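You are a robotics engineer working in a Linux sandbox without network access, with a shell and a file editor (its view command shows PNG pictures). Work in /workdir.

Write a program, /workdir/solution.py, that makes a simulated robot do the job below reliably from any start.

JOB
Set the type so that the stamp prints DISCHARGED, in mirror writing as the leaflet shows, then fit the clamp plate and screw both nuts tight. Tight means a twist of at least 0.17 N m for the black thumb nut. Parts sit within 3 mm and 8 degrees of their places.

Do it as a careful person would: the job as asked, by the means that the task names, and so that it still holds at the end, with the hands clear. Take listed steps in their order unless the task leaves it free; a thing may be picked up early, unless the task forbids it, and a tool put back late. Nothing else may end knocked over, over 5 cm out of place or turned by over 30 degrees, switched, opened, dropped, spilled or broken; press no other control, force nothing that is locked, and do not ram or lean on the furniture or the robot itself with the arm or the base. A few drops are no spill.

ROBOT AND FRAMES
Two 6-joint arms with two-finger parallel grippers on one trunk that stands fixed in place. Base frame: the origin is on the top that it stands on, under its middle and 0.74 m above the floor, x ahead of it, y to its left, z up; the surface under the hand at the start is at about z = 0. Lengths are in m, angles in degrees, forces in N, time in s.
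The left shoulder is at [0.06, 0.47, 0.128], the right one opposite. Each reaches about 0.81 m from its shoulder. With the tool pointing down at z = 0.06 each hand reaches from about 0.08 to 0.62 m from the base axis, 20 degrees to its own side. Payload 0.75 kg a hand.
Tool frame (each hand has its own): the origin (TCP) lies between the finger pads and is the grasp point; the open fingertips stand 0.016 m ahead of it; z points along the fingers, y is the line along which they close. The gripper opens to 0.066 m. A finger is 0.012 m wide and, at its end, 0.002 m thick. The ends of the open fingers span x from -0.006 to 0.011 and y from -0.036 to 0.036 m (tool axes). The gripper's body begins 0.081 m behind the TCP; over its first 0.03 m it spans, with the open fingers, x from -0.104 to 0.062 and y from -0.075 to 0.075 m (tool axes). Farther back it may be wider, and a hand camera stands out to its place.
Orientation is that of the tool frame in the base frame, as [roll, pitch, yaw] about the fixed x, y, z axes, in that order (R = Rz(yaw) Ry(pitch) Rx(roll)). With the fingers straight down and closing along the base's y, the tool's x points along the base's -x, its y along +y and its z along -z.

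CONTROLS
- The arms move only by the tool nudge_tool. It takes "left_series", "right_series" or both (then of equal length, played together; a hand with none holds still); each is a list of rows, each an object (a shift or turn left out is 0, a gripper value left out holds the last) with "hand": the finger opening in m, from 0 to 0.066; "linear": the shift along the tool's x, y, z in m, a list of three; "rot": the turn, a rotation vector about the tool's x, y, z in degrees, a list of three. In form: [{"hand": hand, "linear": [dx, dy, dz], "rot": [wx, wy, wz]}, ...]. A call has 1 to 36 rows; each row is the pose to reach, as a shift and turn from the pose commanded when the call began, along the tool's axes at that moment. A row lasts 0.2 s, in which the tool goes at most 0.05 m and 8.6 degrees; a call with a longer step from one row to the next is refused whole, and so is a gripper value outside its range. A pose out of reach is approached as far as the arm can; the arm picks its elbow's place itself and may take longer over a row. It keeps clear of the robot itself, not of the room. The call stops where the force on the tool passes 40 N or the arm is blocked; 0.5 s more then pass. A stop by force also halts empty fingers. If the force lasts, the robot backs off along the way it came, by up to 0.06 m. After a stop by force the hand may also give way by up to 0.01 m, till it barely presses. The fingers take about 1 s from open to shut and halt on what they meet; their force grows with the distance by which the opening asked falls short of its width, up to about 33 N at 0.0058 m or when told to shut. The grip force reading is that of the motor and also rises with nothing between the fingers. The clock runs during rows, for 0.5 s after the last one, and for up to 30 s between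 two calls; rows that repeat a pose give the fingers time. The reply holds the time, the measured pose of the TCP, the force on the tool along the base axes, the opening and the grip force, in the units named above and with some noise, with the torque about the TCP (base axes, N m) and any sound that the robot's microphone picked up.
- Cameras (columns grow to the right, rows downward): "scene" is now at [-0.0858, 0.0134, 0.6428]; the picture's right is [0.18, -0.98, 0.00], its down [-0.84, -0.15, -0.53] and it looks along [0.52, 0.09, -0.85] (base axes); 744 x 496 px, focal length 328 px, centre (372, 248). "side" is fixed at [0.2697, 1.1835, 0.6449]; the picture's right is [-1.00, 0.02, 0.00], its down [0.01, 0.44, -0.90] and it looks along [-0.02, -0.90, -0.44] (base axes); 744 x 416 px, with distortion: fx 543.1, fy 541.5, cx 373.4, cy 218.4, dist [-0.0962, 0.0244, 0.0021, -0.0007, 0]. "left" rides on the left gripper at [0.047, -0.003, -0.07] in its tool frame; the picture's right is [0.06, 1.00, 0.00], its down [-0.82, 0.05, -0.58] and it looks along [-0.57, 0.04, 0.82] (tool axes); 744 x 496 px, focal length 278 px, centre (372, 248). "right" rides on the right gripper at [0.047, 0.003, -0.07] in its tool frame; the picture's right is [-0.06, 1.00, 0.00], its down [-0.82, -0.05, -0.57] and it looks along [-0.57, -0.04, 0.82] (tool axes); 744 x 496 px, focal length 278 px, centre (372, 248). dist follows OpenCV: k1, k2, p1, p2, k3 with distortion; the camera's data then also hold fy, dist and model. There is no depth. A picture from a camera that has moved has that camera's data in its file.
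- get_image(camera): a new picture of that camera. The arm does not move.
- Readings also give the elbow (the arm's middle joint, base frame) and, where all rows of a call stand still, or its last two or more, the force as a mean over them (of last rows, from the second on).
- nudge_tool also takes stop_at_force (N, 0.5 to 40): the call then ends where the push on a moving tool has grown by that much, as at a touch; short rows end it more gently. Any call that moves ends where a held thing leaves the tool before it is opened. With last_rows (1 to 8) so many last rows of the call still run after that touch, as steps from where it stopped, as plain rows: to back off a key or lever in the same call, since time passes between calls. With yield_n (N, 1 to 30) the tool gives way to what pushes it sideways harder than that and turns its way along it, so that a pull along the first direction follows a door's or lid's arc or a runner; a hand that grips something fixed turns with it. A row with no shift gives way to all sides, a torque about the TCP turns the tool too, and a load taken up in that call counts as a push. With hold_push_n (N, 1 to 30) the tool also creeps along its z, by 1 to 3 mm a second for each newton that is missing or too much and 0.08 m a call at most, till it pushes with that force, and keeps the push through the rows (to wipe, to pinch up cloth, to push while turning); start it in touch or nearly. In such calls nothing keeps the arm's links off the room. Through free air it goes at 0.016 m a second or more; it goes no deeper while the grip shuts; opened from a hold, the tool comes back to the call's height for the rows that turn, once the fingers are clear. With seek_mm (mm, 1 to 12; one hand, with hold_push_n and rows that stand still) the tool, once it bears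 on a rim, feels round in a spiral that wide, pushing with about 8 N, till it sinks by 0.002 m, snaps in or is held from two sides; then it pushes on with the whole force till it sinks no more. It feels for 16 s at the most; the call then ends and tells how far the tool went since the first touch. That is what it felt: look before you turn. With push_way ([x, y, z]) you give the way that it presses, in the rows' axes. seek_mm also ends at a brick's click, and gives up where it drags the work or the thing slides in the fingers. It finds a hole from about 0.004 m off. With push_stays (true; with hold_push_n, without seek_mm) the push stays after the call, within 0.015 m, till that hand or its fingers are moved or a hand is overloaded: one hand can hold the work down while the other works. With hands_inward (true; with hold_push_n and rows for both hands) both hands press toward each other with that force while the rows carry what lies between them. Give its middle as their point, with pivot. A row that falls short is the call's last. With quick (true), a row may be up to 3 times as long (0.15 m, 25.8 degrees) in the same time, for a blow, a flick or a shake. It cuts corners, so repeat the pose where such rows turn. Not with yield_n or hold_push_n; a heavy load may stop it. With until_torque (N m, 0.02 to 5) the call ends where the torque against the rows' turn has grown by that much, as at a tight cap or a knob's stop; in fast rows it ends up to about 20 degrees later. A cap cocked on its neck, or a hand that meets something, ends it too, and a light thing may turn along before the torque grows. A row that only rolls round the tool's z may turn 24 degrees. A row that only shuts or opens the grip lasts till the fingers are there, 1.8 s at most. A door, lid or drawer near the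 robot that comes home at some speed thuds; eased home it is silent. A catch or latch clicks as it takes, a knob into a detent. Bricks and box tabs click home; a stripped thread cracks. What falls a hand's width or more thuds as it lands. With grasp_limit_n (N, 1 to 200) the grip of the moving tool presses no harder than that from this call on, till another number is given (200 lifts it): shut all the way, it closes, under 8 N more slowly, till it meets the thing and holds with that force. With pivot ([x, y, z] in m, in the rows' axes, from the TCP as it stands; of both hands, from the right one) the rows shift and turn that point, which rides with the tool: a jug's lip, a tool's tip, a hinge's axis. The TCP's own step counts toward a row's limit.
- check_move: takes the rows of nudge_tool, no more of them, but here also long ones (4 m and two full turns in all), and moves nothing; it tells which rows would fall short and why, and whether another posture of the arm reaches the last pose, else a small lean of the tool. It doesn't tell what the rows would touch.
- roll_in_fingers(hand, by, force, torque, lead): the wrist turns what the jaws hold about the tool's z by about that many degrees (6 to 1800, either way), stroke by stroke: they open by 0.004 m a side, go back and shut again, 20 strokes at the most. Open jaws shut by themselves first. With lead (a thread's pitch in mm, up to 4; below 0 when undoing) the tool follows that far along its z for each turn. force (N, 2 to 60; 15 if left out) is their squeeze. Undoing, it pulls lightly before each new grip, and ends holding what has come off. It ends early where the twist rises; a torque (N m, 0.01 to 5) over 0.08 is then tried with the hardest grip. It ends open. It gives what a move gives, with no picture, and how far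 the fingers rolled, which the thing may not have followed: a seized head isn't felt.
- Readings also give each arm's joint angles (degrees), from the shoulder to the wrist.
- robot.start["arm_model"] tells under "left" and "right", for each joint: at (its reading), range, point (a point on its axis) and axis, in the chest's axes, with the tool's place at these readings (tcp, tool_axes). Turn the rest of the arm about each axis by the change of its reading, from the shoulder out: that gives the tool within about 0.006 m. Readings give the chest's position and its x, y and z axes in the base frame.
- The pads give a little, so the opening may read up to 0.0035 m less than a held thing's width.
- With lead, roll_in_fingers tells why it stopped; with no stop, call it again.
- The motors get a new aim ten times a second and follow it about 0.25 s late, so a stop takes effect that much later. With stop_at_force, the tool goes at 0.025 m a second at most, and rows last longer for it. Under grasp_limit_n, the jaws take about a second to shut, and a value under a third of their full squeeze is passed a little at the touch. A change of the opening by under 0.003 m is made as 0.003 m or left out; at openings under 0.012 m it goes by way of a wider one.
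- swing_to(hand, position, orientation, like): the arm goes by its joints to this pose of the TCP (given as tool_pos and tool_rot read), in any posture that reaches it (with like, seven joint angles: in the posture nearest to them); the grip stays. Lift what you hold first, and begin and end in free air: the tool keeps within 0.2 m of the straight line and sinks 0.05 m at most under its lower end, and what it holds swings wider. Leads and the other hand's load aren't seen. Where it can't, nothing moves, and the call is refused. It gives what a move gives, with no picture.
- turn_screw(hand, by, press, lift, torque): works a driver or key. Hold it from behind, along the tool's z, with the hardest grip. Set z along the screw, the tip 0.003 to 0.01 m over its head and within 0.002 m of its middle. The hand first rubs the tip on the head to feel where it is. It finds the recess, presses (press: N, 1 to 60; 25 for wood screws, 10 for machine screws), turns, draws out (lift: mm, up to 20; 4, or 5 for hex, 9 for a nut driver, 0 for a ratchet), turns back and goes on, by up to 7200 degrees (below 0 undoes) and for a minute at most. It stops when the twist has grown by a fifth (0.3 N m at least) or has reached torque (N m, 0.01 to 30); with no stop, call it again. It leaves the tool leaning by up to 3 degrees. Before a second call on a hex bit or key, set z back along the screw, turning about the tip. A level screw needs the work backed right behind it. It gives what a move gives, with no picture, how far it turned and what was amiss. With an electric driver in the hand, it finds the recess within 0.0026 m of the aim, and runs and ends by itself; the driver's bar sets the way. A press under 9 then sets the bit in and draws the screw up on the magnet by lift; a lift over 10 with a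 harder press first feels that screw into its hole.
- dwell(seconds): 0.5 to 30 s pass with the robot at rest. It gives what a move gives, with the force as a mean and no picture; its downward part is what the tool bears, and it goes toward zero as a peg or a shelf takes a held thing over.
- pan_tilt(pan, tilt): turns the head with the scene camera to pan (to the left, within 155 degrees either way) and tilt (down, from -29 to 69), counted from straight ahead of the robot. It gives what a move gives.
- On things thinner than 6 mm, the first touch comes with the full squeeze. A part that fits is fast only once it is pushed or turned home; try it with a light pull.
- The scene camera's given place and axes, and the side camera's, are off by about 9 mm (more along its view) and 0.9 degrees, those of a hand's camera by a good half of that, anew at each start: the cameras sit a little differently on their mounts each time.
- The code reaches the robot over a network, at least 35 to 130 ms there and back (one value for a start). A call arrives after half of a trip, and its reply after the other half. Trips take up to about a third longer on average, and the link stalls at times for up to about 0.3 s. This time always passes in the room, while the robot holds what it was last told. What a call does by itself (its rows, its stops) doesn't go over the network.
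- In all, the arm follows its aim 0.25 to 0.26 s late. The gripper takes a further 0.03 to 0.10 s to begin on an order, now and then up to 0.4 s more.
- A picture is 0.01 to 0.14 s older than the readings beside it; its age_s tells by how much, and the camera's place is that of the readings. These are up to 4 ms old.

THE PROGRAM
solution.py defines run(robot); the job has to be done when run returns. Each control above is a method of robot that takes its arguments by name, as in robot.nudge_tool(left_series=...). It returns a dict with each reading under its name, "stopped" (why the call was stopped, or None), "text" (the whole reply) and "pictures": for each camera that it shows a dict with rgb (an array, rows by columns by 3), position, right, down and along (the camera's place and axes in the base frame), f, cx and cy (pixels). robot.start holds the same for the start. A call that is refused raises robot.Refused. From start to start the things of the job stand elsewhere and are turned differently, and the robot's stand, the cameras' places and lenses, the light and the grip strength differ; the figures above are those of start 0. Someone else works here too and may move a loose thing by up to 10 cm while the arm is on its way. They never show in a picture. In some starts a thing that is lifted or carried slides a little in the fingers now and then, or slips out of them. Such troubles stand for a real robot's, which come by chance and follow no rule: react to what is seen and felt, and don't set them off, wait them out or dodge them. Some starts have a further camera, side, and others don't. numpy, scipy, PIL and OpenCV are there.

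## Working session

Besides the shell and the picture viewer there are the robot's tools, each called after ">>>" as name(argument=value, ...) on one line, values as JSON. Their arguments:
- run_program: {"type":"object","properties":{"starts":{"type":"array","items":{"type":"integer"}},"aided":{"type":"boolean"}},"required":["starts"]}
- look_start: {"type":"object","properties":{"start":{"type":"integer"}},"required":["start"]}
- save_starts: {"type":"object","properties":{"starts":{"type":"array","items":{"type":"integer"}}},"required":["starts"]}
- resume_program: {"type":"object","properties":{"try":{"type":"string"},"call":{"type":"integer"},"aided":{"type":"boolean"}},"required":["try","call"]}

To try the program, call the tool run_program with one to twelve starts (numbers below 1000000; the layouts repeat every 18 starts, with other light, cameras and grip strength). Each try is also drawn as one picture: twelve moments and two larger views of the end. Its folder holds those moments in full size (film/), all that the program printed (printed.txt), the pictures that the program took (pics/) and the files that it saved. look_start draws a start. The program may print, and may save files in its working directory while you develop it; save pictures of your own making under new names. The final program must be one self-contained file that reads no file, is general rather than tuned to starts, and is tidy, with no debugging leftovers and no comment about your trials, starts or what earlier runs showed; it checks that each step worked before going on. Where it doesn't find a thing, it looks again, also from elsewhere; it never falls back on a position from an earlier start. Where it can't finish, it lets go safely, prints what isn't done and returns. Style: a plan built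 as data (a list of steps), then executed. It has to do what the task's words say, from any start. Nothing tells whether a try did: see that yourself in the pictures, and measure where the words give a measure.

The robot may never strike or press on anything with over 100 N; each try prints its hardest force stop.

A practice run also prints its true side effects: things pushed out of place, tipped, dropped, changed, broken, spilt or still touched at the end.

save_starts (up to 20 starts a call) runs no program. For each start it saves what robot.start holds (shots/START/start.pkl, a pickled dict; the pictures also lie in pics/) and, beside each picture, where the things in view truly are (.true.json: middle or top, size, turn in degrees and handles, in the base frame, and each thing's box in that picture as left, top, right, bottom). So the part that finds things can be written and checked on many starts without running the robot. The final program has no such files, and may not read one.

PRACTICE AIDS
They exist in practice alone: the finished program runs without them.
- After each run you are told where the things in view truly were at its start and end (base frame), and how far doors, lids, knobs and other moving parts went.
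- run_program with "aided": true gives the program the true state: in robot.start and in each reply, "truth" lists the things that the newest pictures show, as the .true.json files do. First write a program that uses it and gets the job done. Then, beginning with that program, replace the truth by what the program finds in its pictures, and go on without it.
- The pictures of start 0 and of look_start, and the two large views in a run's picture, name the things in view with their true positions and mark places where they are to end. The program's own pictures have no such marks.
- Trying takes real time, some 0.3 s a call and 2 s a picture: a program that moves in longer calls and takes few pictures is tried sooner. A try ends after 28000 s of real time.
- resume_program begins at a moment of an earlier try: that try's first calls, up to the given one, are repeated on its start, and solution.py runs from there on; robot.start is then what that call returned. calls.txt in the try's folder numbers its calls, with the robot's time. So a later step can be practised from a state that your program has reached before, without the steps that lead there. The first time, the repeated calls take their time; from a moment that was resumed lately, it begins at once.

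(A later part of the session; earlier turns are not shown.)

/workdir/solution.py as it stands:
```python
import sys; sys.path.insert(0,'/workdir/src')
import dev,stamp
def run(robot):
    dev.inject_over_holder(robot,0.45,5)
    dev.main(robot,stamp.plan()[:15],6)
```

```bash
cd /workdir; cat tools/build.py; cat tools/ed.py; cat tools/harness.py | head -80
```

```text
import glob,sys
src=''.join(open(f).read() for f in sorted(glob.glob('/workdir/parts/*.py')))
open('/workdir/src/stamp.py','w').write(src)
if 'final' in sys.argv: open('/workdir/solution.py','w').write(src)
def sub(p,a,b):
    s=open(p).read(); assert s.count(a)==1,(p,a,s.count(a)); open(p,'w').write(s.replace(a,b))
def between(p,a,b,new):
    s=open(p).read(); i=s.index(a); j=s.index(b,i) if b else len(s); open(p,'w').write(s[:i]+new+s[j:])
A,B,C,D,E_,F,G=['/workdir/parts/'+n+'.py' for n in 'a_geometry b_vision c_arm d_find e_grips f_job g_run'.split()]
DEV='/workdir/src/dev.py'
import sys,json,pickle,time; sys.path[:0]=['/workdir/src','/workdir/tools']
import numpy as np, stamp
from stamp import *
import dev
from builtins import print
class Fake:
    class Refused(Exception): pass
    def __init__(s,st): s.start=st
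def layout(s):
    th={}
    for c in ['scene','left','right','side']:
        try: d=json.load(open(f'/workdir/shots/{s}/pics/000_{c}.true.json'))
        except: continue
        for t in d['things']: th[(t['name'],tuple(t['centre']))]=t
    return list(th.values())
def make(s,seed=0):
    rng=np.random.default_rng(seed+s)
    st=pickle.load(open(f'/workdir/shots/{s}/start.pkl','rb')); job=Job(Fake(st)); T=layout(s)
    H=next(np.array(t['centre'])*(1e3,1e3,0) for t in T if 'holder' in t['name'])
    for a in job.arms.values():
        a.base=shift(*-H); a.offsets=np.radians(rng.normal(0,1.5,6))*(seed>0)
    for t in T:
        c=np.array(t['centre'])*1e3-H; g=10*(t['foot_top_z'][0]>0.005)
        if 'slug' in t['name']:
            L=t['name'].split()[1].upper()
            if t['tilt']<30: p=Part('slug',shift(c[0],c[1],t['foot_top_z'][0]*1e3)@turn(z=t['yaw']+90),L)
            else:
                rest=ON_SIDE if abs(t['tilt']-90)<4 else ON_EDGE
                p=Part('slug',shift(c[0],c[1],g)@turn(z=t['yaw']+90+180*(seed%2))@rest,None)
            p.true=L; job.parts.append(p)
        elif 'nut' in t['name']: job.parts.append(Part('nut',shift(c[0],c[1],t['foot_top_z'][0]*1e3)))
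    job.parts.append(Part('plate',PLATE_HOME.copy()))
    for L,(x,y) in (('N',(45,-180)),('T',(-55,180))):
        if not any(p.letter==L for p in job.parts): job.parts.append(Part('slug',shift(x,y,10),L))
    return job,H
LOG=[]
def pitch(t): return 180-lean(t)
def take(job,grip):
    job.grip=grip; t=grip.tool_for(grip.part.pose)
    LOG.append(f"{grip.arm.side[0]}{pitch(t):.0f}/{clearance(t,grip.opening,job.others(grip.part)):.0f}"+('' if grip.opening-grip.width==10 else 'n'))
def put_down(job,pose):
    p=job.grip.part; was=p.upright; p.pose=pose; job.grip=None; LOG.append('>' if was or not p.upright else '^')
    if p.upright and p.kind=='slug': p.letter=getattr(p,'true',p.letter)
def insert(job,target,*a): job.grip.part.pose=target
Job.take=take; Job.put_down=put_down; Job.insert=insert; Job.use=lambda j,a:a; Arm.allows=lambda a,*p:True
Job.let_go=lambda j:setattr(j,'grip',None); Job.look=lambda j,a:None; Job.see_seated=lambda *a:True
def start_nut(job,sign):
    nut=sorted(job.loose("nut"), key=lambda nut: -sign * nut.middle[1])[0]
    job.fetch(nut,[shift(0, sign * STUD_Y, STUD_TOP) @ turn(z=yaw) for yaw in range(0, 360, 20)])
    nut.pose,nut.fitted=nut_seat(sign),True; job.grip=None
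    LOG.append(''.join(a.side[0] for a in job.arms.values() if a.reaches(round_nut(sign))).upper())
if __name__=='__main__':
  seed=int(sys.argv[1])
  for s in [int(a) for a in sys.argv[2:]] or range(18):
    job,H=make(s,seed); job.type_read=True; out=f'{s:2d} {H[:2].round()} '; T0=time.process_time(); n=0
    for name,f,a in [(L,Job.set_letter,(i,)) for i,L in enumerate(WORD)]+[('P',Job.fit_plate,()),('n',start_nut,(-1,)),('n',start_nut,(1,))]:
        LOG.clear(); t0=time.process_time()
        try: f(job,*a)
        except Failed as e: LOG.append(f'FAIL({e})')
        dt=time.process_time()-t0; n+=sum('/' in l for l in LOG)
        out+=f"{name}:{''.join(LOG)}"+(f'({dt:.0f}s)' if dt>4 else '')+' '
    print(out,f'| {n} picks {time.process_time()-T0:.0f}s',flush=True)
```

```bash
cd /workdir; cat parts/a_geometry.py parts/b_vision.py
```

```text
"""Sets the stamp's type to DISCHARGED, fits the clamp plate and screws both nuts tight.

Lengths are in mm. Poses are 4 x 4 matrices in the board frame: its origin lies on the table under the
middle of the holder, x points to the leaflet, y along the holder to the robot's left, z up.
The arms' readings are some degrees off, so each arm first calibrates itself against the board's edges
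with its own camera. Every loose part is then found, taken and placed by what the hand cameras show.
"""
import copy
import functools
import itertools

import cv2
import numpy as np
from numpy.linalg import inv, norm
from scipy.spatial.transform import Rotation

WORD = "DISCHARGED"
SIDES = ("left", "right")

BOARD_TOP = 10.0
BOARD_X, BOARD_Y = (-115.0, 155.0), 330.0
POCKETS = [(x, s * y) for x in (45, -55) for y in (180, 235, 290) for s in (1, -1)]
SLOT_PITCH, SLOT_FLOOR, SLOT_RIM = 13.48, 72.0, 80.2
STUD_Y, COLLAR_TOP, PLATE_TOP, STUD_TOP = 98.0, 81.2, 86.2, 95.0
FINGER_TIP = 15.25
DOWN = np.diag([-1.0, 1.0, -1.0, 1.0])


class Failed(Exception):
    """A step, or one attempt at it, did not work."""


# ---------------------------------------------------------------- poses

def shift(x=0.0, y=0.0, z=0.0):
    pose = np.eye(4)
    pose[:3, 3] = x, y, z
    return pose


def exp6(twist):
    """The pose for a shift and a rotation vector."""
    pose = shift(*twist[:3])
    pose[:3, :3] = cv2.Rodrigues(np.array(twist[3:], float))[0]
    return pose


def log6(pose):
    return np.r_[pose[:3, 3], Rotation.from_matrix(pose[:3, :3]).as_rotvec()]


def turn(x=0.0, y=0.0, z=0.0):
    """The pose for a rotation vector in degrees."""
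    return exp6(np.radians([0, 0, 0, x, y, z]))


def hanging(x, y, z, yaw=0.0, pitch=0.0):
    """A tool pose with the fingers down. At yaw 0 the camera is on the robot's side, at -90 on its left."""
    return shift(x, y, z) @ turn(z=yaw) @ DOWN @ turn(y=pitch)


def frame(origin, axes):
    pose = shift(*origin)
    pose[:3, :3] = Rotation.from_matrix(np.transpose(axes)).as_matrix()
    return pose


def apply(pose, points):
    return np.asarray(points, float) @ pose[:3, :3].T + pose[:3, 3]


def skew(v):
    return np.array([[0, -v[2], v[1]], [v[2], 0, -v[0]], [-v[1], v[0], 0]])


def adjoint(pose):
    """Carries a twist from the pose's own frame into the frame that it is given in."""
    carry = np.kron(np.eye(2), pose[:3, :3])
    carry[:3, 3:] = skew(pose[:3, 3]) @ pose[:3, :3]
    return carry


def spread(mm, degrees):
    """A covariance of twists from standard deviations, one for all three axes or one for each."""
    return np.diag(np.r_[np.ones(3) * mm, np.ones(3) * np.radians(degrees)] ** 2)


def heading(pose, axis=0):
    return np.degrees(np.arctan2(pose[1, axis], pose[0, axis]))


def lean(pose):
    """The angle in degrees between the pose's z and the vertical."""
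    return np.degrees(np.arccos(np.clip(pose[2, 2], -1, 1)))


def apart(pose, other):
    """How far two poses are apart, a degree counting like 1.75 mm."""
    return norm(log6(inv(pose) @ other) * (1, 1, 1, 100, 100, 100))


def wrap(degrees, period=360):
    return (degrees + period / 2) % period - period / 2


# ---------------------------------------------------------------- edge models and pictures

def box(x, y, z, paint=1):
    return [min(x), min(y), min(z), max(x), max(y), max(z), paint]


def line(start, end, count):
    """Sample points and their tangents along a straight edge."""
    start, end = np.array(start, float), np.array(end, float)
    points = start + (end - start) * (np.arange(count)[:, None] + 0.5) / count
    return np.c_[points, np.tile((end - start) / norm(end - start), (count, 1))]


def ring(x, y, z, radius, count=12):
    angle = np.arange(count) * 2 * np.pi / count
    cos, sin = np.cos(angle), np.sin(angle)
    return np.c_[x + radius * cos, y + radius * sin, z + 0 * cos, -sin, cos, 0 * cos]


def hidden(boxes, eye, points):
    """Which of the points lie behind one of the boxes."""
    ray = eye - points
    ray = np.where(abs(ray) < 1e-6, 1e-6, ray)[:, None]
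    near = (boxes[:, :3] + 0.05 - points[:, None]) / ray
    far = (boxes[:, 3:6] - 0.05 - points[:, None]) / ray
    enter, leave = np.minimum(near, far).max(2), np.maximum(near, far).min(2)
    return ((enter < leave) & (leave > 0) & (enter < 1)).any(1)


class Solid:
    """A thing made of boxes, with sample points on its creases, its paint borders and further curves."""

    def __init__(self, boxes, curves=(), step=3.0):
        self.boxes = np.array(boxes, float).reshape(-1, 7)
        samples = np.vstack([self.creases(step), *curves])
        self.points, self.tangents = samples[:, :3], samples[:, 3:]

    def creases(self, step):
        samples = [np.zeros((0, 6))]
        for corners, axis, i, j in itertools.product(self.boxes, range(3), (0, 3), (0, 3)):
            start = np.roll([corners[axis], corners[(axis + 1) % 3 + i], corners[(axis + 2) % 3 + j]], axis)
            length = corners[axis + 3] - corners[axis]
            if length > 1.3 * step:
                count = int(length / (step if length < 200 else 2 * step))
                samples.append(line(start, start + np.eye(3)[axis] * length, count))
        samples = np.vstack(samples)
        u, v = (0.3 * np.roll(samples[:, 3:], k, 1) for k in (1, 2))
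        around = [samples[:, None, :3] + (a * u + b * v)[:, None] for a in (1, -1) for b in (1, -1)]
        paints = np.sort([(((p > self.boxes[:, :3]) & (p < self.boxes[:, 3:6])).all(2) * self.boxes[:, 6])
                          .max(1, initial=0) for p in around], 0)
        filled = (paints > 0).sum(0)
        samples = samples[(filled % 2 == 1) | ((filled == 2) & (paints[2] != paints[3]))]
        return samples[np.unique(np.round(samples[:, :3] / 0.8), axis=0, return_index=True)[1]]


def holder_boxes():
    return ([box((-20.7, 20.7), (-111.8, 111.8), (56, 66), 3), box((-18.8, 18.8), (-109.7, 109.7), (66, 71.8), 5)]
            + [box((s * 11.8, s * 15.6), (-70, 70), (71.8, SLOT_RIM), 4) for s in (1, -1)]
            + [box((-11.8, 11.8), k * SLOT_PITCH + np.array([-0.65, 0.65]), (71.8, 79.8), 6) for k in range(-5, 6)])


def board_boxes():
    boxes = [box(BOARD_X, (-BOARD_Y, BOARD_Y), (0, 9.9)), box((-107.5, 147.5), (-322.5, 322.5), (9, BOARD_TOP), 2)]
    for (x, y), s in itertools.product(POCKETS, (1, -1)):
        boxes += [box((x + s * 11.9, x + s * 14.6), (y - 9.1, y + 9.1), (10, 13)),
                  box((x - 11.9, x + 11.9), (y + s * 6.4, y + s * 9.1), (10, 13))]
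    for s in (1, -1):
        boxes += [box((-29.8, 29.8), (s * 73.2, s * 116.7), (10, 56)),
                  box((-21.7, 21.7), (s * 112.7, s * 116.7), (56, 63.7)),
                  box((21.7, 29.8), (s * 73.2, s * 116.7), (56, 63.7)),
                  box((-21.7, -29.8), (s * 73.2, s * 116.7), (56, 63.7))]
    return boxes


def finger_solid(opening):
    """The outline of both fingers as their own camera sees it, in the tool frame."""
    edges = (((9.64, 4.01, 10), (14.05, 13.78, -12), 12), ((8, 0, FINGER_TIP), (-1, 0, FINGER_TIP), 8),
             ((-3.11, 0.49, 10), (-23.13, 6.07, -45), 20))
    return Solid([], [line(*((x, s * (y + opening / 2), z) for x, y, z in ends), count)
                      for *ends, count in edges for s in (1, -1)])


STUD_RINGS = [ring(0, s * STUD_Y, z, r) for s in (1, -1) for z, r in ((COLLAR_TOP, 7.9), (STUD_TOP, 2))]
HOLDER = Solid(holder_boxes(), STUD_RINGS, step=2)
BOARD = Solid(board_boxes() + holder_boxes(), STUD_RINGS)
FINGER_SHADE = [(8.6, 0, FINGER_TIP), (9, 1.7, FINGER_TIP), (16.3, 19, -23.5), (16.5, 30, -28), (17, 160, -28),
                (-60, 160, -70), (-36, 6, -70), (-23, 5.5, -45), (-1.2, 0, FINGER_TIP)]


class View:
    """A picture with its camera's pose."""

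    def __init__(self, rgb, focal, pose):
        self.rgb, self.focal, self.pose = rgb, focal, pose
        self.size = np.array(rgb.shape[1::-1])
        self.free = np.ones(rgb.shape[:2], np.uint8)
        smooth = cv2.GaussianBlur(rgb.astype(np.float32), (0, 0), 0.7)
        vivid = 2 * smooth - smooth.mean(2, keepdims=True)
        self.gradient = [cv2.Sobel(vivid, -1, 1 - k, k, ksize=1) / 2 for k in (0, 1)]
        self.edge_maps, self.layers = {}, None

    def project(self, points):
        return self.pixels(apply(inv(self.pose), points))

    def pixels(self, local):
        return local[..., :2] / np.maximum(local[..., 2:], 1) * self.focal + (self.size - 1) / 2

    def on_level(self, pixel, z):
        """The point at height z that a pixel shows."""
        ray = self.pose[:3, :3] @ np.r_[pixel - (self.size - 1) / 2, self.focal]
        return self.pose[:3, 3] + ray * (z - self.pose[2, 3]) / min(ray[2], -1e-3)

    def shows(self, pixels):
        inside = ((pixels > 4) & (pixels < self.size - 5)).all(-1)
        column, row = np.moveaxis(np.clip(pixels, 0, self.size - 1).astype(int), -1, 0)
        return inside & (self.free[row, column] > 0)

    def cover(self, outline, margin=4):
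        """Leaves the polygon out of all later measurements."""
        corners = [np.round(outline).astype(np.int32)]
        cv2.fillPoly(self.free, corners, 0)
        cv2.polylines(self.free, corners, True, 0, 2 * margin)

    def without(self, parts):
        """This view with the parts left out."""
        view = copy.copy(self)
        view.free = self.free.copy()
        for part in parts:
            if (apply(inv(self.pose), part.corners)[:, 2] > 5).all():
                view.cover(cv2.convexHull(np.float32(self.project(part.corners)))[:, 0], 3)
        return view

    def edges(self, solid, pose):
        """The solid's visible edge samples: their points, pixels and normals in the picture."""
        to_camera = inv(self.pose) @ pose
        local = apply(to_camera, solid.points)
        pixels = self.pixels(local)
        along = self.pixels(local + solid.tangents @ to_camera[:3, :3].T) - pixels
        length = norm(along, axis=1)
        keep = np.flatnonzero((local[:, 2] > 20) & self.shows(pixels) & (length * local[:, 2] > 0.3 * self.focal))
        keep = keep[~hidden(solid.boxes, inv(to_camera)[:3, 3], solid.points[keep])]
        normals = along[keep, ::-1] / length[keep, None] * (1, -1)
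        cells = np.round(np.c_[pixels[keep] / 2, abs(normals[:, 0]) * 1.5]) @ (4096, 4, 1)
        apart = np.unique(cells, return_index=True)[1]
        return solid.points[keep[apart]], pixels[keep[apart]], normals[apart]

    def peaks(self, pixels, normals, reach):
        """Offsets and weights of the strongest edges that cross each normal."""
        step = 0.5 if reach < 8 else 1.0
        offsets = np.arange(-reach, reach + 0.01, step)
        tangents = normals[:, ::-1] * (-1, 1)
        grid = (pixels[:, None, None] + offsets[:, None, None] * normals[:, None, None]
                + np.arange(-2, 3)[:, None] * tangents[:, None, None]).astype(np.float32)
        gx, gy = (cv2.remap(g, grid.reshape(len(pixels), -1, 2), None, cv2.INTER_LINEAR)
                  .reshape(len(pixels), -1, 5, 3).mean(2) for g in self.gradient)
        across, along = (np.sqrt(((gx * d[:, :1, None] + gy * d[:, 1:, None]) ** 2).mean(2))
                         for d in (normals, tangents))
        before, here, after = across[:, :-2], across[:, 1:-1], across[:, 2:]
        strength = np.maximum(here - 1.5 * along[:, 1:-1], 0) * ((here > before) & (here >= after))
        place = offsets[1:-1] + step / 2 * (before - after) / np.minimum(before - 2 * here + after, -1e-6)
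        best = np.argsort(-strength, 1)[:, :4]
        strength, place = (np.take_along_axis(a, best, 1) for a in (strength, place))
        weight = strength ** 2 / (strength ** 2 + 36) * np.sqrt(strength / (strength[:, :1] + 1e-6))
        return np.where(strength > 0, place, 0), weight

    def edge_map(self, blur):
        """How much of an edge there is near each pixel, for eight directions."""
        if blur not in self.edge_maps:
            gx, gy = self.gradient
            xx, xy, yy = (gx * gx).mean(2), (gx * gy).mean(2), (gy * gy).mean(2)
            maps = []
            for angle in np.arange(8) * np.pi / 8:
                cos, sin = np.float32([np.cos(angle), np.sin(angle)])
                across = np.maximum(xx * cos * cos + 2 * xy * cos * sin + yy * sin * sin, 0)
                edge = np.maximum(np.sqrt(across) - 1.5 * np.sqrt(np.maximum(xx + yy - across, 0)), 0) ** 2
                edge = edge / (edge + 36) * self.free
                maps.append(cv2.GaussianBlur(edge, (0, 0), blur) - cv2.GaussianBlur(edge, (0, 0), 4 * blur))
            self.edge_maps[blur] = np.array(maps)
        return self.edge_maps[blur]


def scan(solid, view, pose, moves, blur=2):
    """The best of the poses move @ pose by the edges under the solid's outline, with its score."""
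    points, _, normals = view.edges(solid, pose)
    if len(points) < 10:
        return -1.0, pose
    some = slice(None, None, 1 + len(points) // 300)
    direction = np.round(np.arctan2(normals[some, 1], normals[some, 0]) / np.pi * 8).astype(int) % 8
    to_camera = (inv(view.pose) @ moves @ pose).astype(np.float32)
    local = points[some].astype(np.float32) @ to_camera[:, :3, :3].transpose(0, 2, 1) + to_camera[:, None, :3, 3]
    pixels = np.clip(view.pixels(local) + 0.5, 0, view.size - 1).astype(int)
    scores = view.edge_map(blur)[direction, pixels[..., 1], pixels[..., 0]].mean(1)
    return scores.max(), moves[scores.argmax()] @ pose


def shifts(*ranges):
    """All shifts of a grid, as an array of poses."""
    grid = np.stack(np.meshgrid(*ranges), -1).reshape(-1, 3)
    moves = np.tile(np.eye(4), (len(grid), 1, 1))
    moves[:, :3, 3] = grid
    return moves


WIDE = ((16, 6), (12, 4), (8, 3), (4, 1.5), (3, 0.8), (3, 0.6))
NEAR, FINE = WIDE[2:], WIDE[3:]


def fit(sightings, pose, covariance, stages=NEAR, expected=None):
    """Moves a pose till the edges of each (solid, view) lie on those in the picture.

    Gives the pose, the share of edges that were found, and the information that the pictures hold on it.
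    """
    expected = pose if expected is None else expected
    prior = inv(covariance)
    for reach, sigma in stages:
        rows = []
        for solid, view in sightings:
            points, pixels, normals = view.edges(solid, pose)
            if len(points):
                to_camera = inv(view.pose) @ pose
                local = apply(to_camera, points)
                slope = np.c_[normals, -(normals * local[:, :2]).sum(1) / local[:, 2]] * view.focal / local[:, 2:]
                slope = slope @ to_camera[:3, :3]
                rows.append((np.c_[slope, np.cross(points, slope)], *view.peaks(pixels, normals, reach)))
        if sum(len(row[0]) for row in rows) < 10:
            return pose, 0.0, np.zeros((6, 6))
        jacobian, places, weights = (np.vstack(column) for column in zip(*rows))
        twist, pull = np.zeros(6), prior @ log6(inv(pose) @ expected)
        for _ in range(8):
            match = weights * np.exp(-0.5 * ((places - (jacobian @ twist)[:, None]) / sigma) ** 2)
            match /= match.sum(1, keepdims=True) + 0.15
            found, trust = match.sum(1), 0.1 / sigma ** 2
            information = trust * jacobian.T @ (jacobian * found[:, None])
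            twist = np.linalg.solve(information + prior, trust * jacobian.T @ (match * places).sum(1) + pull)
        pose = pose @ exp6(twist)
    return pose, found.mean(), information


def lock_board(view):
    """Finds the board in a hand camera's picture whose pose may be several degrees off."""
    def about_camera(move):
        return view.pose @ move @ inv(view.pose)

    angles = np.arange(-9, 9.1, 0.5)
    moves = about_camera(np.array([turn(x, y) for x in angles for y in angles]))
    guesses = [scan(BOARD, view, about_camera(shift(z=z) @ turn(z=roll)), moves)
               for roll in range(-6, 7, 2) for z in (-18, 0, 18)]
    guesses.sort(key=lambda guess: -guess[0])
    return max((fit([(BOARD, view)], guess, spread(40, 6), WIDE) for _, guess in guesses[:4]), key=lambda f: f[1])


def board_in_scene(picture):
    """The board's pose in the robot's base frame from the scene camera, with its score."""
    camera = frame(1000 * np.array(picture["position"]), [picture[k] for k in ("right", "down", "along")])
    view = View(picture["rgb"], picture["f"], camera)
    moves = shifts(np.arange(-150, 151, 5), np.arange(-150, 151, 5), 0)
    guesses = [scan(BOARD, view, shift(260, 20) @ turn(z=yaw), moves) for yaw in range(-24, 25, 2)]
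    guesses.sort(key=lambda guess: -guess[0])
    return max((fit([(BOARD, view)], guess, spread(10, 1)) for _, guess in guesses[:3]), key=lambda f: f[1])[:2]
```

```bash
cd /workdir; cat parts/c_arm.py
```

```text
# ---------------------------------------------------------------- one arm

JOINTS = [0, 1, 3, 4, 5, 6]
CAMERA_NOISE = spread((0.4, 0.4, 0.6), (0.2, 0.2, 0.12))
JOINT_NOISE = np.radians([0.12, 0.2, 0.2, 0.15, 0.15, 0.2])
TRAVEL_Z = 150.0


class Arm:
    """An arm with its camera. The true tool pose is base @ chain(readings + offsets)."""

    def __init__(self, robot, side):
        self.robot, self.side = robot, side
        model, chest = robot.start["arm_model"][side], np.array(robot.start["chest position"])
        self.rest = np.radians(model["at"])[JOINTS]
        self.limits = np.radians(model["range"])[JOINTS].T
        self.pivots = 1000 * (np.array(model["point"])[JOINTS] + chest)
        self.axes = np.array([axis / norm(axis) for axis in np.array(model["axis"])[JOINTS]])
        self.rest_pose = frame(1000 * (model["tcp"] + chest), model["tool_axes"])
        self.base, self.offsets = np.eye(4), np.zeros(6)
        self.handedness = np.sign(self.chain(self.rest)[1][5, 5])
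        self.read(robot.start)
        picture = robot.start["pictures"][side]
        camera = frame(1000 * np.array(picture["position"]), [picture[k] for k in ("right", "down", "along")])
        self.mount = inv(self.chain(self.q)[0]) @ camera
        self.mount_prior = self.mount, inv(spread(6, 0.7))
        self.base_prior = self.base
        self.sightings = []
        self.lag, self.known_reach = np.zeros((2, 6)), {}
        self.lose_command()

    # kinematics

    def chain(self, q):
        """The tool pose for these joint angles, and each joint's twist in the tool frame."""
        pose, twists = np.eye(4), []
        for axis, pivot, angle in zip(self.axes, self.pivots, q - self.rest):
            direction = pose[:3, :3] @ axis
            twists.append(np.r_[skew(apply(pose, pivot)) @ direction, direction])
            joint = exp6(np.r_[0, 0, 0, axis * angle])
            joint[:3, 3] = pivot - joint[:3, :3] @ pivot
            pose = pose @ joint
        pose = pose @ self.rest_pose
        return pose, adjoint(inv(pose)) @ np.transpose(twists)

    def unchain(self, pose, q):
        """The joint angles near q for a tool pose, or None."""
        for _ in range(25):
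            reached, jacobian = self.chain(q)
            step = np.linalg.lstsq(jacobian, log6(inv(reached) @ pose), rcond=None)[0]
            q = q + step * min(1.0, 0.4 / (abs(step).max() + 1e-12))
            if abs(step).max() < 1e-5:
                return q
        return None

    def tool_at(self, q):
        return self.base @ self.chain(q + self.offsets)[0]

    @property
    def tool(self):
        return self.tool_at(self.q)

    @property
    def shoulder(self):
        return apply(self.base, self.pivots[1])

    def solve(self, pose, margin=4.0):
        """The joint readings for a tool pose with the elbow up and bent, or None."""
        local = inv(self.base) @ pose
        way = local[:3, 3] - 200 * local[:3, 2] - self.pivots[1]
        if norm(way) > 598:
            return None
        seed = np.array([np.arctan2(way[1], way[0]) * self.axes[0, 2], 0.3, 1.4, 0, 1.3, 0])
        seed[5] = log6(inv(self.chain(seed)[0]) @ local)[5] * self.handedness
        q = self.unchain(local, seed)
        if q is None:
            return None
        q = wrap(q - self.offsets, 2 * np.pi)
        inside = (q > self.limits[0] + np.radians(margin)) & (q < self.limits[1] - np.radians(margin))
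        return q if inside.all() and abs(q[3]) < 1.9 and q[4] > 0.2 else None

    def joints_for(self, pose):
        q = self.solve(pose, margin=-1)
        if q is None:
            raise Failed(f"a pose is out of the {self.side} arm's reach")
        return q

    # moving

    def read(self, reply):
        def reading(name):
            return np.array(reply[f"{self.side}_{name}"], float)

        pose = shift(*1000 * reading("tool_pos"))
        pose[:3, :3] = Rotation.from_euler("xyz", reading("tool_rot"), degrees=True).as_matrix()
        angles = np.radians(reading("joint angles"))[JOINTS]
        finer = self.unchain(pose, angles)
        self.q = finer if finer is not None and abs(finer - angles).max() < 0.01 else angles
        self.opening = 1000 * float(reading("gripper_width"))
        self.force = self.base[:3, :3] @ reading("wrist_force")
        return reply

    def aim_for(self, q, ways=0):
        """The command that brings the joints to q against weight and friction, each moving up (1) or down (-1)."""
        reach = norm((self.chain(q)[0][:3, 3] - self.pivots[1])[:2]) / 1000
        hang = np.radians([0, 2.3 * reach - 0.1, 0.55, 0, 0, 0]) + self.lag.mean(0)
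        friction = np.radians([0.3, 0.1 + 1.4 * reach, 0.5, 0.18, 0.2, 0.38]) + (self.lag[0] - self.lag[1]) / 2
        return np.clip(q - hang + ways * np.maximum(friction, 0), self.limits[0] + 0.01, self.limits[1] - 0.01)

    def synchronise(self):
        """Commands the last aim outright, in free air, so that the rows' origin is known."""
        orientation = Rotation.from_matrix(self.command[:3, :3]).as_euler("xyz", degrees=True)
        try:
            self.read(self.robot.swing_to(hand=self.side, position=(self.command[:3, 3] / 1000).tolist(),
                                          orientation=orientation.tolist(),
                                          like=np.insert(np.degrees(self.aim), 2, 0).tolist()))
            self.adrift = False
        except self.robot.Refused:
            pass

    def lose_command(self):
        """Guesses the commanded pose after a call in which the robot chose it."""
        self.aim = self.aim_for(self.q)
        self.command, self.adrift = self.chain(self.aim)[0], True

    def relax(self):
        """Ends a push, so that the tool stays where it is when it lets go."""
        self.lose_command()
        self.synchronise()

    def rows(self, aims):
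        rows, last = [], np.zeros(3)
        for aim in aims:
            step = log6(inv(self.command) @ self.chain(aim)[0])
            other_way = step[3:] * (1 - 2 * np.pi / (norm(step[3:]) + 1e-9))
            last = min(step[3:], other_way, key=lambda rotation: norm(rotation - last))
            rows.append({"linear": (step[:3] / 1000).tolist(), "rot": np.degrees(last).tolist()})
        return rows

    def play(self, aims, opening=None, **options):
        """Sends joint commands as rows. Gives why the robot stopped, or None."""
        for first in range(0, len(aims), 36):
            rows = self.rows(aims[first:first + 36])
            if opening is not None:
                rows[0]["hand"] = float(np.clip(opening, 0, 66)) / 1000
            stopped = self.read(self.robot.nudge_tool(**{f"{self.side}_series": rows}, **options))["stopped"]
            self.aim = aims[first:first + 36][-1]
            self.command = self.chain(self.aim)[0]
            if stopped or "hold_push_n" in options:
                self.lose_command()
                return stopped
        return None

    def path(self, start, end, step):
        """Joint readings from start to end, the tool going evenly in height and in distance from the shoulder."""
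        first, last = self.tool_at(start), self.tool_at(end)
        ends = np.array([first[:3, 3], last[:3, 3]]) - self.shoulder
        radii = norm(ends[:, :2], axis=1)
        bearings = np.unwrap(np.arctan2(ends[:, 1], ends[:, 0]))
        length = norm([np.diff(radii), np.diff(ends[:, 2]), np.diff(bearings) * radii.max()])
        rotation = log6(inv(first) @ last) * (0, 0, 0, 1, 1, 1)
        direct = norm(rotation) < 1.4 and abs(end - start)[5] < 2.6
        swing = norm(rotation) if direct else abs(end - start)[[0, 3, 5]].sum()
        count = int(max(length / step, swing / np.radians(min(step, 6)))) + 1
        readings = [start]
        for share in np.arange(1, count + 1) / count:
            q = start + (end - start) * share
            radius, bearing, height = (np.interp(share, (0, 1), v) for v in (radii, bearings, ends[:, 2]))
            pose = first @ exp6(rotation * share) if direct else self.tool_at(q)
            pose[:3, 3] = self.shoulder + (radius * np.cos(bearing), radius * np.sin(bearing), height)
            exact = self.unchain(inv(self.base) @ pose, readings[-1] + self.offsets)
            readings.append(q if exact is None else exact - self.offsets)
        return readings[1:]

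    def follow(self, readings, opening=None, **options):
        """Leads the joints through these readings, each commanded ahead by its friction."""
        aims = [self.aim_for(q, np.clip((q - before) * len(readings) / np.radians(0.08), -1, 1))
                for before, q in zip([self.q] + readings, readings)]
        if opening is not None:
            aims += aims[-1:] * (2 + int(abs(opening - self.opening) / 12) - len(aims))
        return self.play(aims, opening, **options)

    def route(self, poses, step):
        readings = [self.q]
        for pose in poses:
            readings += self.path(readings[-1], self.joints_for(pose), step)
        return readings[1:]

    def move(self, *poses, step=25.0, opening=None):
        """Moves through free air, through each of the poses."""
        readings = [self.q] + self.route(poses, step)
        stopped = self.follow(readings[1:], opening)
        if stopped or norm(self.tool[:3, 3] - poses[-1][:3, 3]) > 20:
            self.lose_command()
            raise Failed(f"the {self.side} arm did not get through: {stopped}")
        if self.adrift:
            self.synchronise()
        else:
            self.learn_lag(readings[-1], readings[-1] - readings[-2], 0.15)

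    def learn_lag(self, goal, change, rate):
        """Follows load and friction by where the joints came to rest, on their way down and on their way up."""
        share = np.array([change < 0, change > 0]) + 0.4 * np.array([change > 0, change < 0])
        step = rate * share * (abs(change) > 2e-4) * np.clip(self.q - goal, -0.02, 0.02)
        self.lag = np.clip(self.lag + step, -0.01, 0.01)

    def lower(self, pose, step=3.0, force=14):
        """Moves slowly to a pose at which something may be touched. Gives how far above it the tool is."""
        self.follow(self.route([pose], step), stop_at_force=force)
        return self.tool[2, 3] - pose[2, 3]

    def sink(self, z):
        """Lowers the tool to this height straight from where it rests. Gives how far above it the tool is."""
        return self.lower(shift(z=z - self.tool[2, 3]) @ self.tool, step=2)

    def touch(self, z):
        """Lowers the tool till its load bears on something at about this height. Gives how far above it that is."""
        pose = shift(z=z - self.tool[2, 3]) @ self.tool
        for depth in (2, 3.5, 5, 6.5, 8):
            if self.lower(shift(z=-depth) @ pose, step=2, force=10) > 2.6 or self.adrift or self.force[2] > 6:
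                break
        return self.tool[2, 3] - z

    def seek(self, width, push):
        """Feels round in a spiral, pushing down. Gives whether the held part sank or could not be moved aside."""
        before, down = self.tool, inv(self.base @ self.command)[:3, :3] @ (0, 0, -1)
        self.play([self.aim] * 3, hold_push_n=push, seek_mm=width, push_way=down.tolist())
        way = (self.tool - before)[:3, 3]
        self.relax()
        return way[2] < -1.3 or norm(way[:2]) < 1.5

    def over(self, pose):
        """A reachable pose above this one, high enough to pass over everything, with the tool hanging straighter."""
        tilt, outward = np.cross(pose[:3, 2], (0, 0, -1)), np.cross(pose[:3, 3] - self.shoulder, (0, 0, 1))
        straighten = tilt / (norm(tilt) + 1e-9) * (180 - lean(pose))
        shares = (1, 0.7, 0.35, 0) if lean(pose) < 155 else (0, 1)
        for stretch, share, roll in itertools.product((0, 8, 16), shares, (0, 12, -12, 30, -30)):
            leaning = turn(*outward / norm(outward) * stretch) @ turn(*straighten * share)
            rotation = leaning @ shift(*-pose[:3, 3]) @ pose @ turn(z=roll)
            above = shift(*pose[:2, 3], max(pose[2, 3], TRAVEL_Z)) @ rotation
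            if self.solve(above, margin=1) is not None:
                return above
        return None

    def clear_of_robot(self, pose):
        """Whether the gripper keeps its distance from the arm's own foot and from the scene camera's post."""
        body = apply(inv(self.base) @ pose, BODY_POINTS)
        from_foot = np.hypot(norm((body - self.pivots[1])[:, :2], axis=1), 2 * np.maximum(body[:, 2] - 90, 0))
        return (from_foot.min() > 94 and norm(body[:, :2], axis=1).min() > 40
                and norm((pose[:3, 3] - self.shoulder)[:2]) > 125)

    def reaches(self, pose):
        """Whether the tool can come down to this pose from above."""
        key = (pose[:3] * (50, 50, 50, 0.5)).round().astype(int).tobytes()
        if key not in self.known_reach:
            self.known_reach[key] = (self.clear_of_robot(pose) and self.solve(pose) is not None
                                     and self.solve(shift(z=55) @ pose, 2) is not None and self.over(pose) is not None)
        return self.known_reach[key]

    def vias(self, pose):
        """The poses by which the tool gets to this one."""
        here = self.tool
        if apart(here, pose) < 30:
            return [pose]
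        overs = [self.over(end) for end in (here, pose)]
        return [above for above in overs if above is not None] + [pose]

    def travel(self, pose, opening=None):
        self.move(*self.vias(pose), opening=opening)

    def allows(self, *poses):
        """Whether the robot would go there by way of these poses without coming too near itself."""
        readings = self.route(self.vias(poses[0]) + list(poses[1:]), 40)
        rows = self.rows(readings[::-1 - len(readings) // 30][::-1])
        return "every row is in reach" in self.robot.check_move(**{f"{self.side}_series": rows})["text"]

    def settle(self, pose, mm=(0.5, 0.5, 1.0), degrees=1.0, point=(0, 0, 0), tries=8):
        """Brings a point of the tool within these tolerances of where the pose has it, moving few joints."""
        weights = 1 / np.sqrt(np.diag(spread(mm, degrees)))
        goal = pose @ shift(*point)
        for attempt in range(tries + 1):
            error = weights * log6(inv(self.tool @ shift(*point)) @ goal)
            if abs(error).max() < 1 or attempt == tries:
                return abs(error).max() < 1
            jacobian = weights[:, None] * (adjoint(inv(shift(*point))) @ self.chain(self.q + self.offsets)[1])
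            choices = []
            for moving in list(itertools.product((False, True), repeat=6))[1:]:
                part = jacobian * moving
                change = np.linalg.lstsq(part, error, rcond=1e-6)[0]
                choices.append((norm(error - part @ change) ** 2 + 0.2 * norm(part * JOINT_NOISE) ** 2, change))
            change = min(choices, key=lambda choice: choice[0])[1]
            wanted = self.q + change
            if self.play([self.aim_for(wanted, np.sign(np.round(change, 6)))] * 2):
                raise Failed(f"the {self.side} arm was stopped")
            self.learn_lag(wanted, change, 0.3)

    def grip(self, opening, **options):
        """Moves only the fingers."""
        self.play([self.aim] * 4, opening, **options)
        return self.opening

    def roll(self, q):
        """The last joint's angle in degrees, counted about the tool's z."""
        return np.degrees(q[5]) * self.handedness

    def twist(self, roll, step=8.4, **options):
        """Turns the last joint alone to this roll. Gives why the robot stopped, or None."""
        degrees = roll - self.roll(self.q)
        change, count = np.eye(6)[5] * np.radians(degrees) * self.handedness, int(abs(degrees) / step) + 1
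        return self.play([self.aim + change * k / count for k in range(1, count + 1)], **options)

    # looking

    def snap(self):
        picture = self.robot.get_image(camera=self.side)["pictures"][self.side]
        view = View(picture["rgb"], picture["f"], self.tool @ self.mount)
        view.q, view.opening = self.q, self.opening
        return view

    def place(self, view, parts=(), lost=False):
        """Masks the fingers and corrects the view's pose, and the calibration, by the board's edges."""
        tool = self.tool_at(view.q)
        view.pose = tool @ self.mount
        for s in (1, -1):
            view.cover(view.project(apply(tool, (FINGER_SHADE + np.array([0, view.opening / 2, 0])) * (1, s, 1))))
        carry = adjoint(view.pose)
        if lost:
            board, view.score, information = lock_board(view)
        else:
            jacobian = self.camera_jacobian(view.q)[1]
            doubt = carry @ (jacobian @ self.covariance @ jacobian.T + CAMERA_NOISE) @ carry.T
            board, view.score, information = fit([(BOARD, view.without(parts))], np.eye(4), 2 * doubt,
                                                 WIDE if len(self.sightings) < 8 else NEAR)
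        if view.score > 0.5:
            view.pose = inv(board) @ view.pose
            information = inv(inv(carry.T @ information @ carry + 1e-4 * np.eye(6)) + CAMERA_NOISE)
            self.sightings.append((view.q, view.pose, information))
            self.calibrate()
        view.tool = view.pose @ inv(self.mount)
        return view

    def camera_jacobian(self, q):
        """The camera's pose and its twists for changes of the base, the joint offsets and the mount."""
        pose, twists = self.chain(q + self.offsets)
        jacobian = np.c_[adjoint(inv(pose @ self.mount)), adjoint(inv(self.mount)) @ twists, np.eye(6)]
        return self.base @ pose @ self.mount, jacobian

    def calibrate(self):
        """Fits base, joint offsets and camera mount to all camera poses that were measured."""
        prior, self.known_reach = np.zeros((18, 18)), {}
        prior[:6, :6], prior[12:, 12:] = inv(spread((20, 20, 8), (0.7, 0.7, 1.5))), self.mount_prior[1]
        prior[6:12, 6:12] = np.eye(6) / np.radians(2.5) ** 2
        for lenience in (1e6, 1e4, 400, 50, 12, 12) if len(self.sightings) < 10 else (12,):
            total = prior.copy()
            pull = prior @ np.r_[log6(inv(self.base) @ self.base_prior), -self.offsets,
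                                 log6(inv(self.mount) @ self.mount_prior[0])]
            for q, camera, information in self.sightings[:30] + self.sightings[30:][-60:]:
                model, jacobian = self.camera_jacobian(q)
                miss = log6(inv(model) @ camera)
                weighted = jacobian.T @ information / (1 + miss @ information @ miss / lenience)
                total += weighted @ jacobian
                pull += weighted @ miss
            self.covariance = inv(total)
            change = self.covariance @ pull
            self.base, self.mount = self.base @ exp6(change[:6]), self.mount @ exp6(change[12:])
            self.offsets = self.offsets + change[6:12]

    def between_jaws(self, view):
        """The view in the tool frame, with all that lies between the jaws in sight."""
        inner = copy.copy(view)
        inner.pose, inner.free, inner.edge_maps = self.mount, view.free.copy(), {}
        room = list(itertools.product((-14, 14), (-view.opening / 2 - 1.5, view.opening / 2 + 1.5), (-8, 40)))
        cv2.fillConvexPoly(inner.free, cv2.convexHull(inner.project(room).astype(np.int32)), 1)
        return inner

    def see_fingers(self, views):
        """Measures the camera's mount by the fingers' dark outline in pictures with one opening."""
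        brightest = np.max([view.rgb for view in views], 0)
        outline = View(np.minimum(brightest.mean(2, keepdims=True), 130).repeat(3, 2), views[0].focal, self.mount)
        fingers, across = finger_solid(views[0].opening), np.arange(-16, 16.1, 0.6)
        guesses = [scan(fingers, outline, np.eye(4), self.mount @ shifts(across, across, depth) @ inv(self.mount))[1]
                   for depth in range(-27, 28, 3)]
        carry = adjoint(self.mount)
        fits = [fit([(fingers, outline)], guess, carry @ spread(6, 0.7) @ carry.T, WIDE, np.eye(4)) for guess in guesses]
        tool, score, information = max(fits, key=lambda found: found[1])
        if score > 0.7:
            self.mount = inv(tool) @ self.mount
            self.mount_prior = self.mount, carry.T @ information @ carry + inv(spread(6, 0.7))
        return score > 0.7
```

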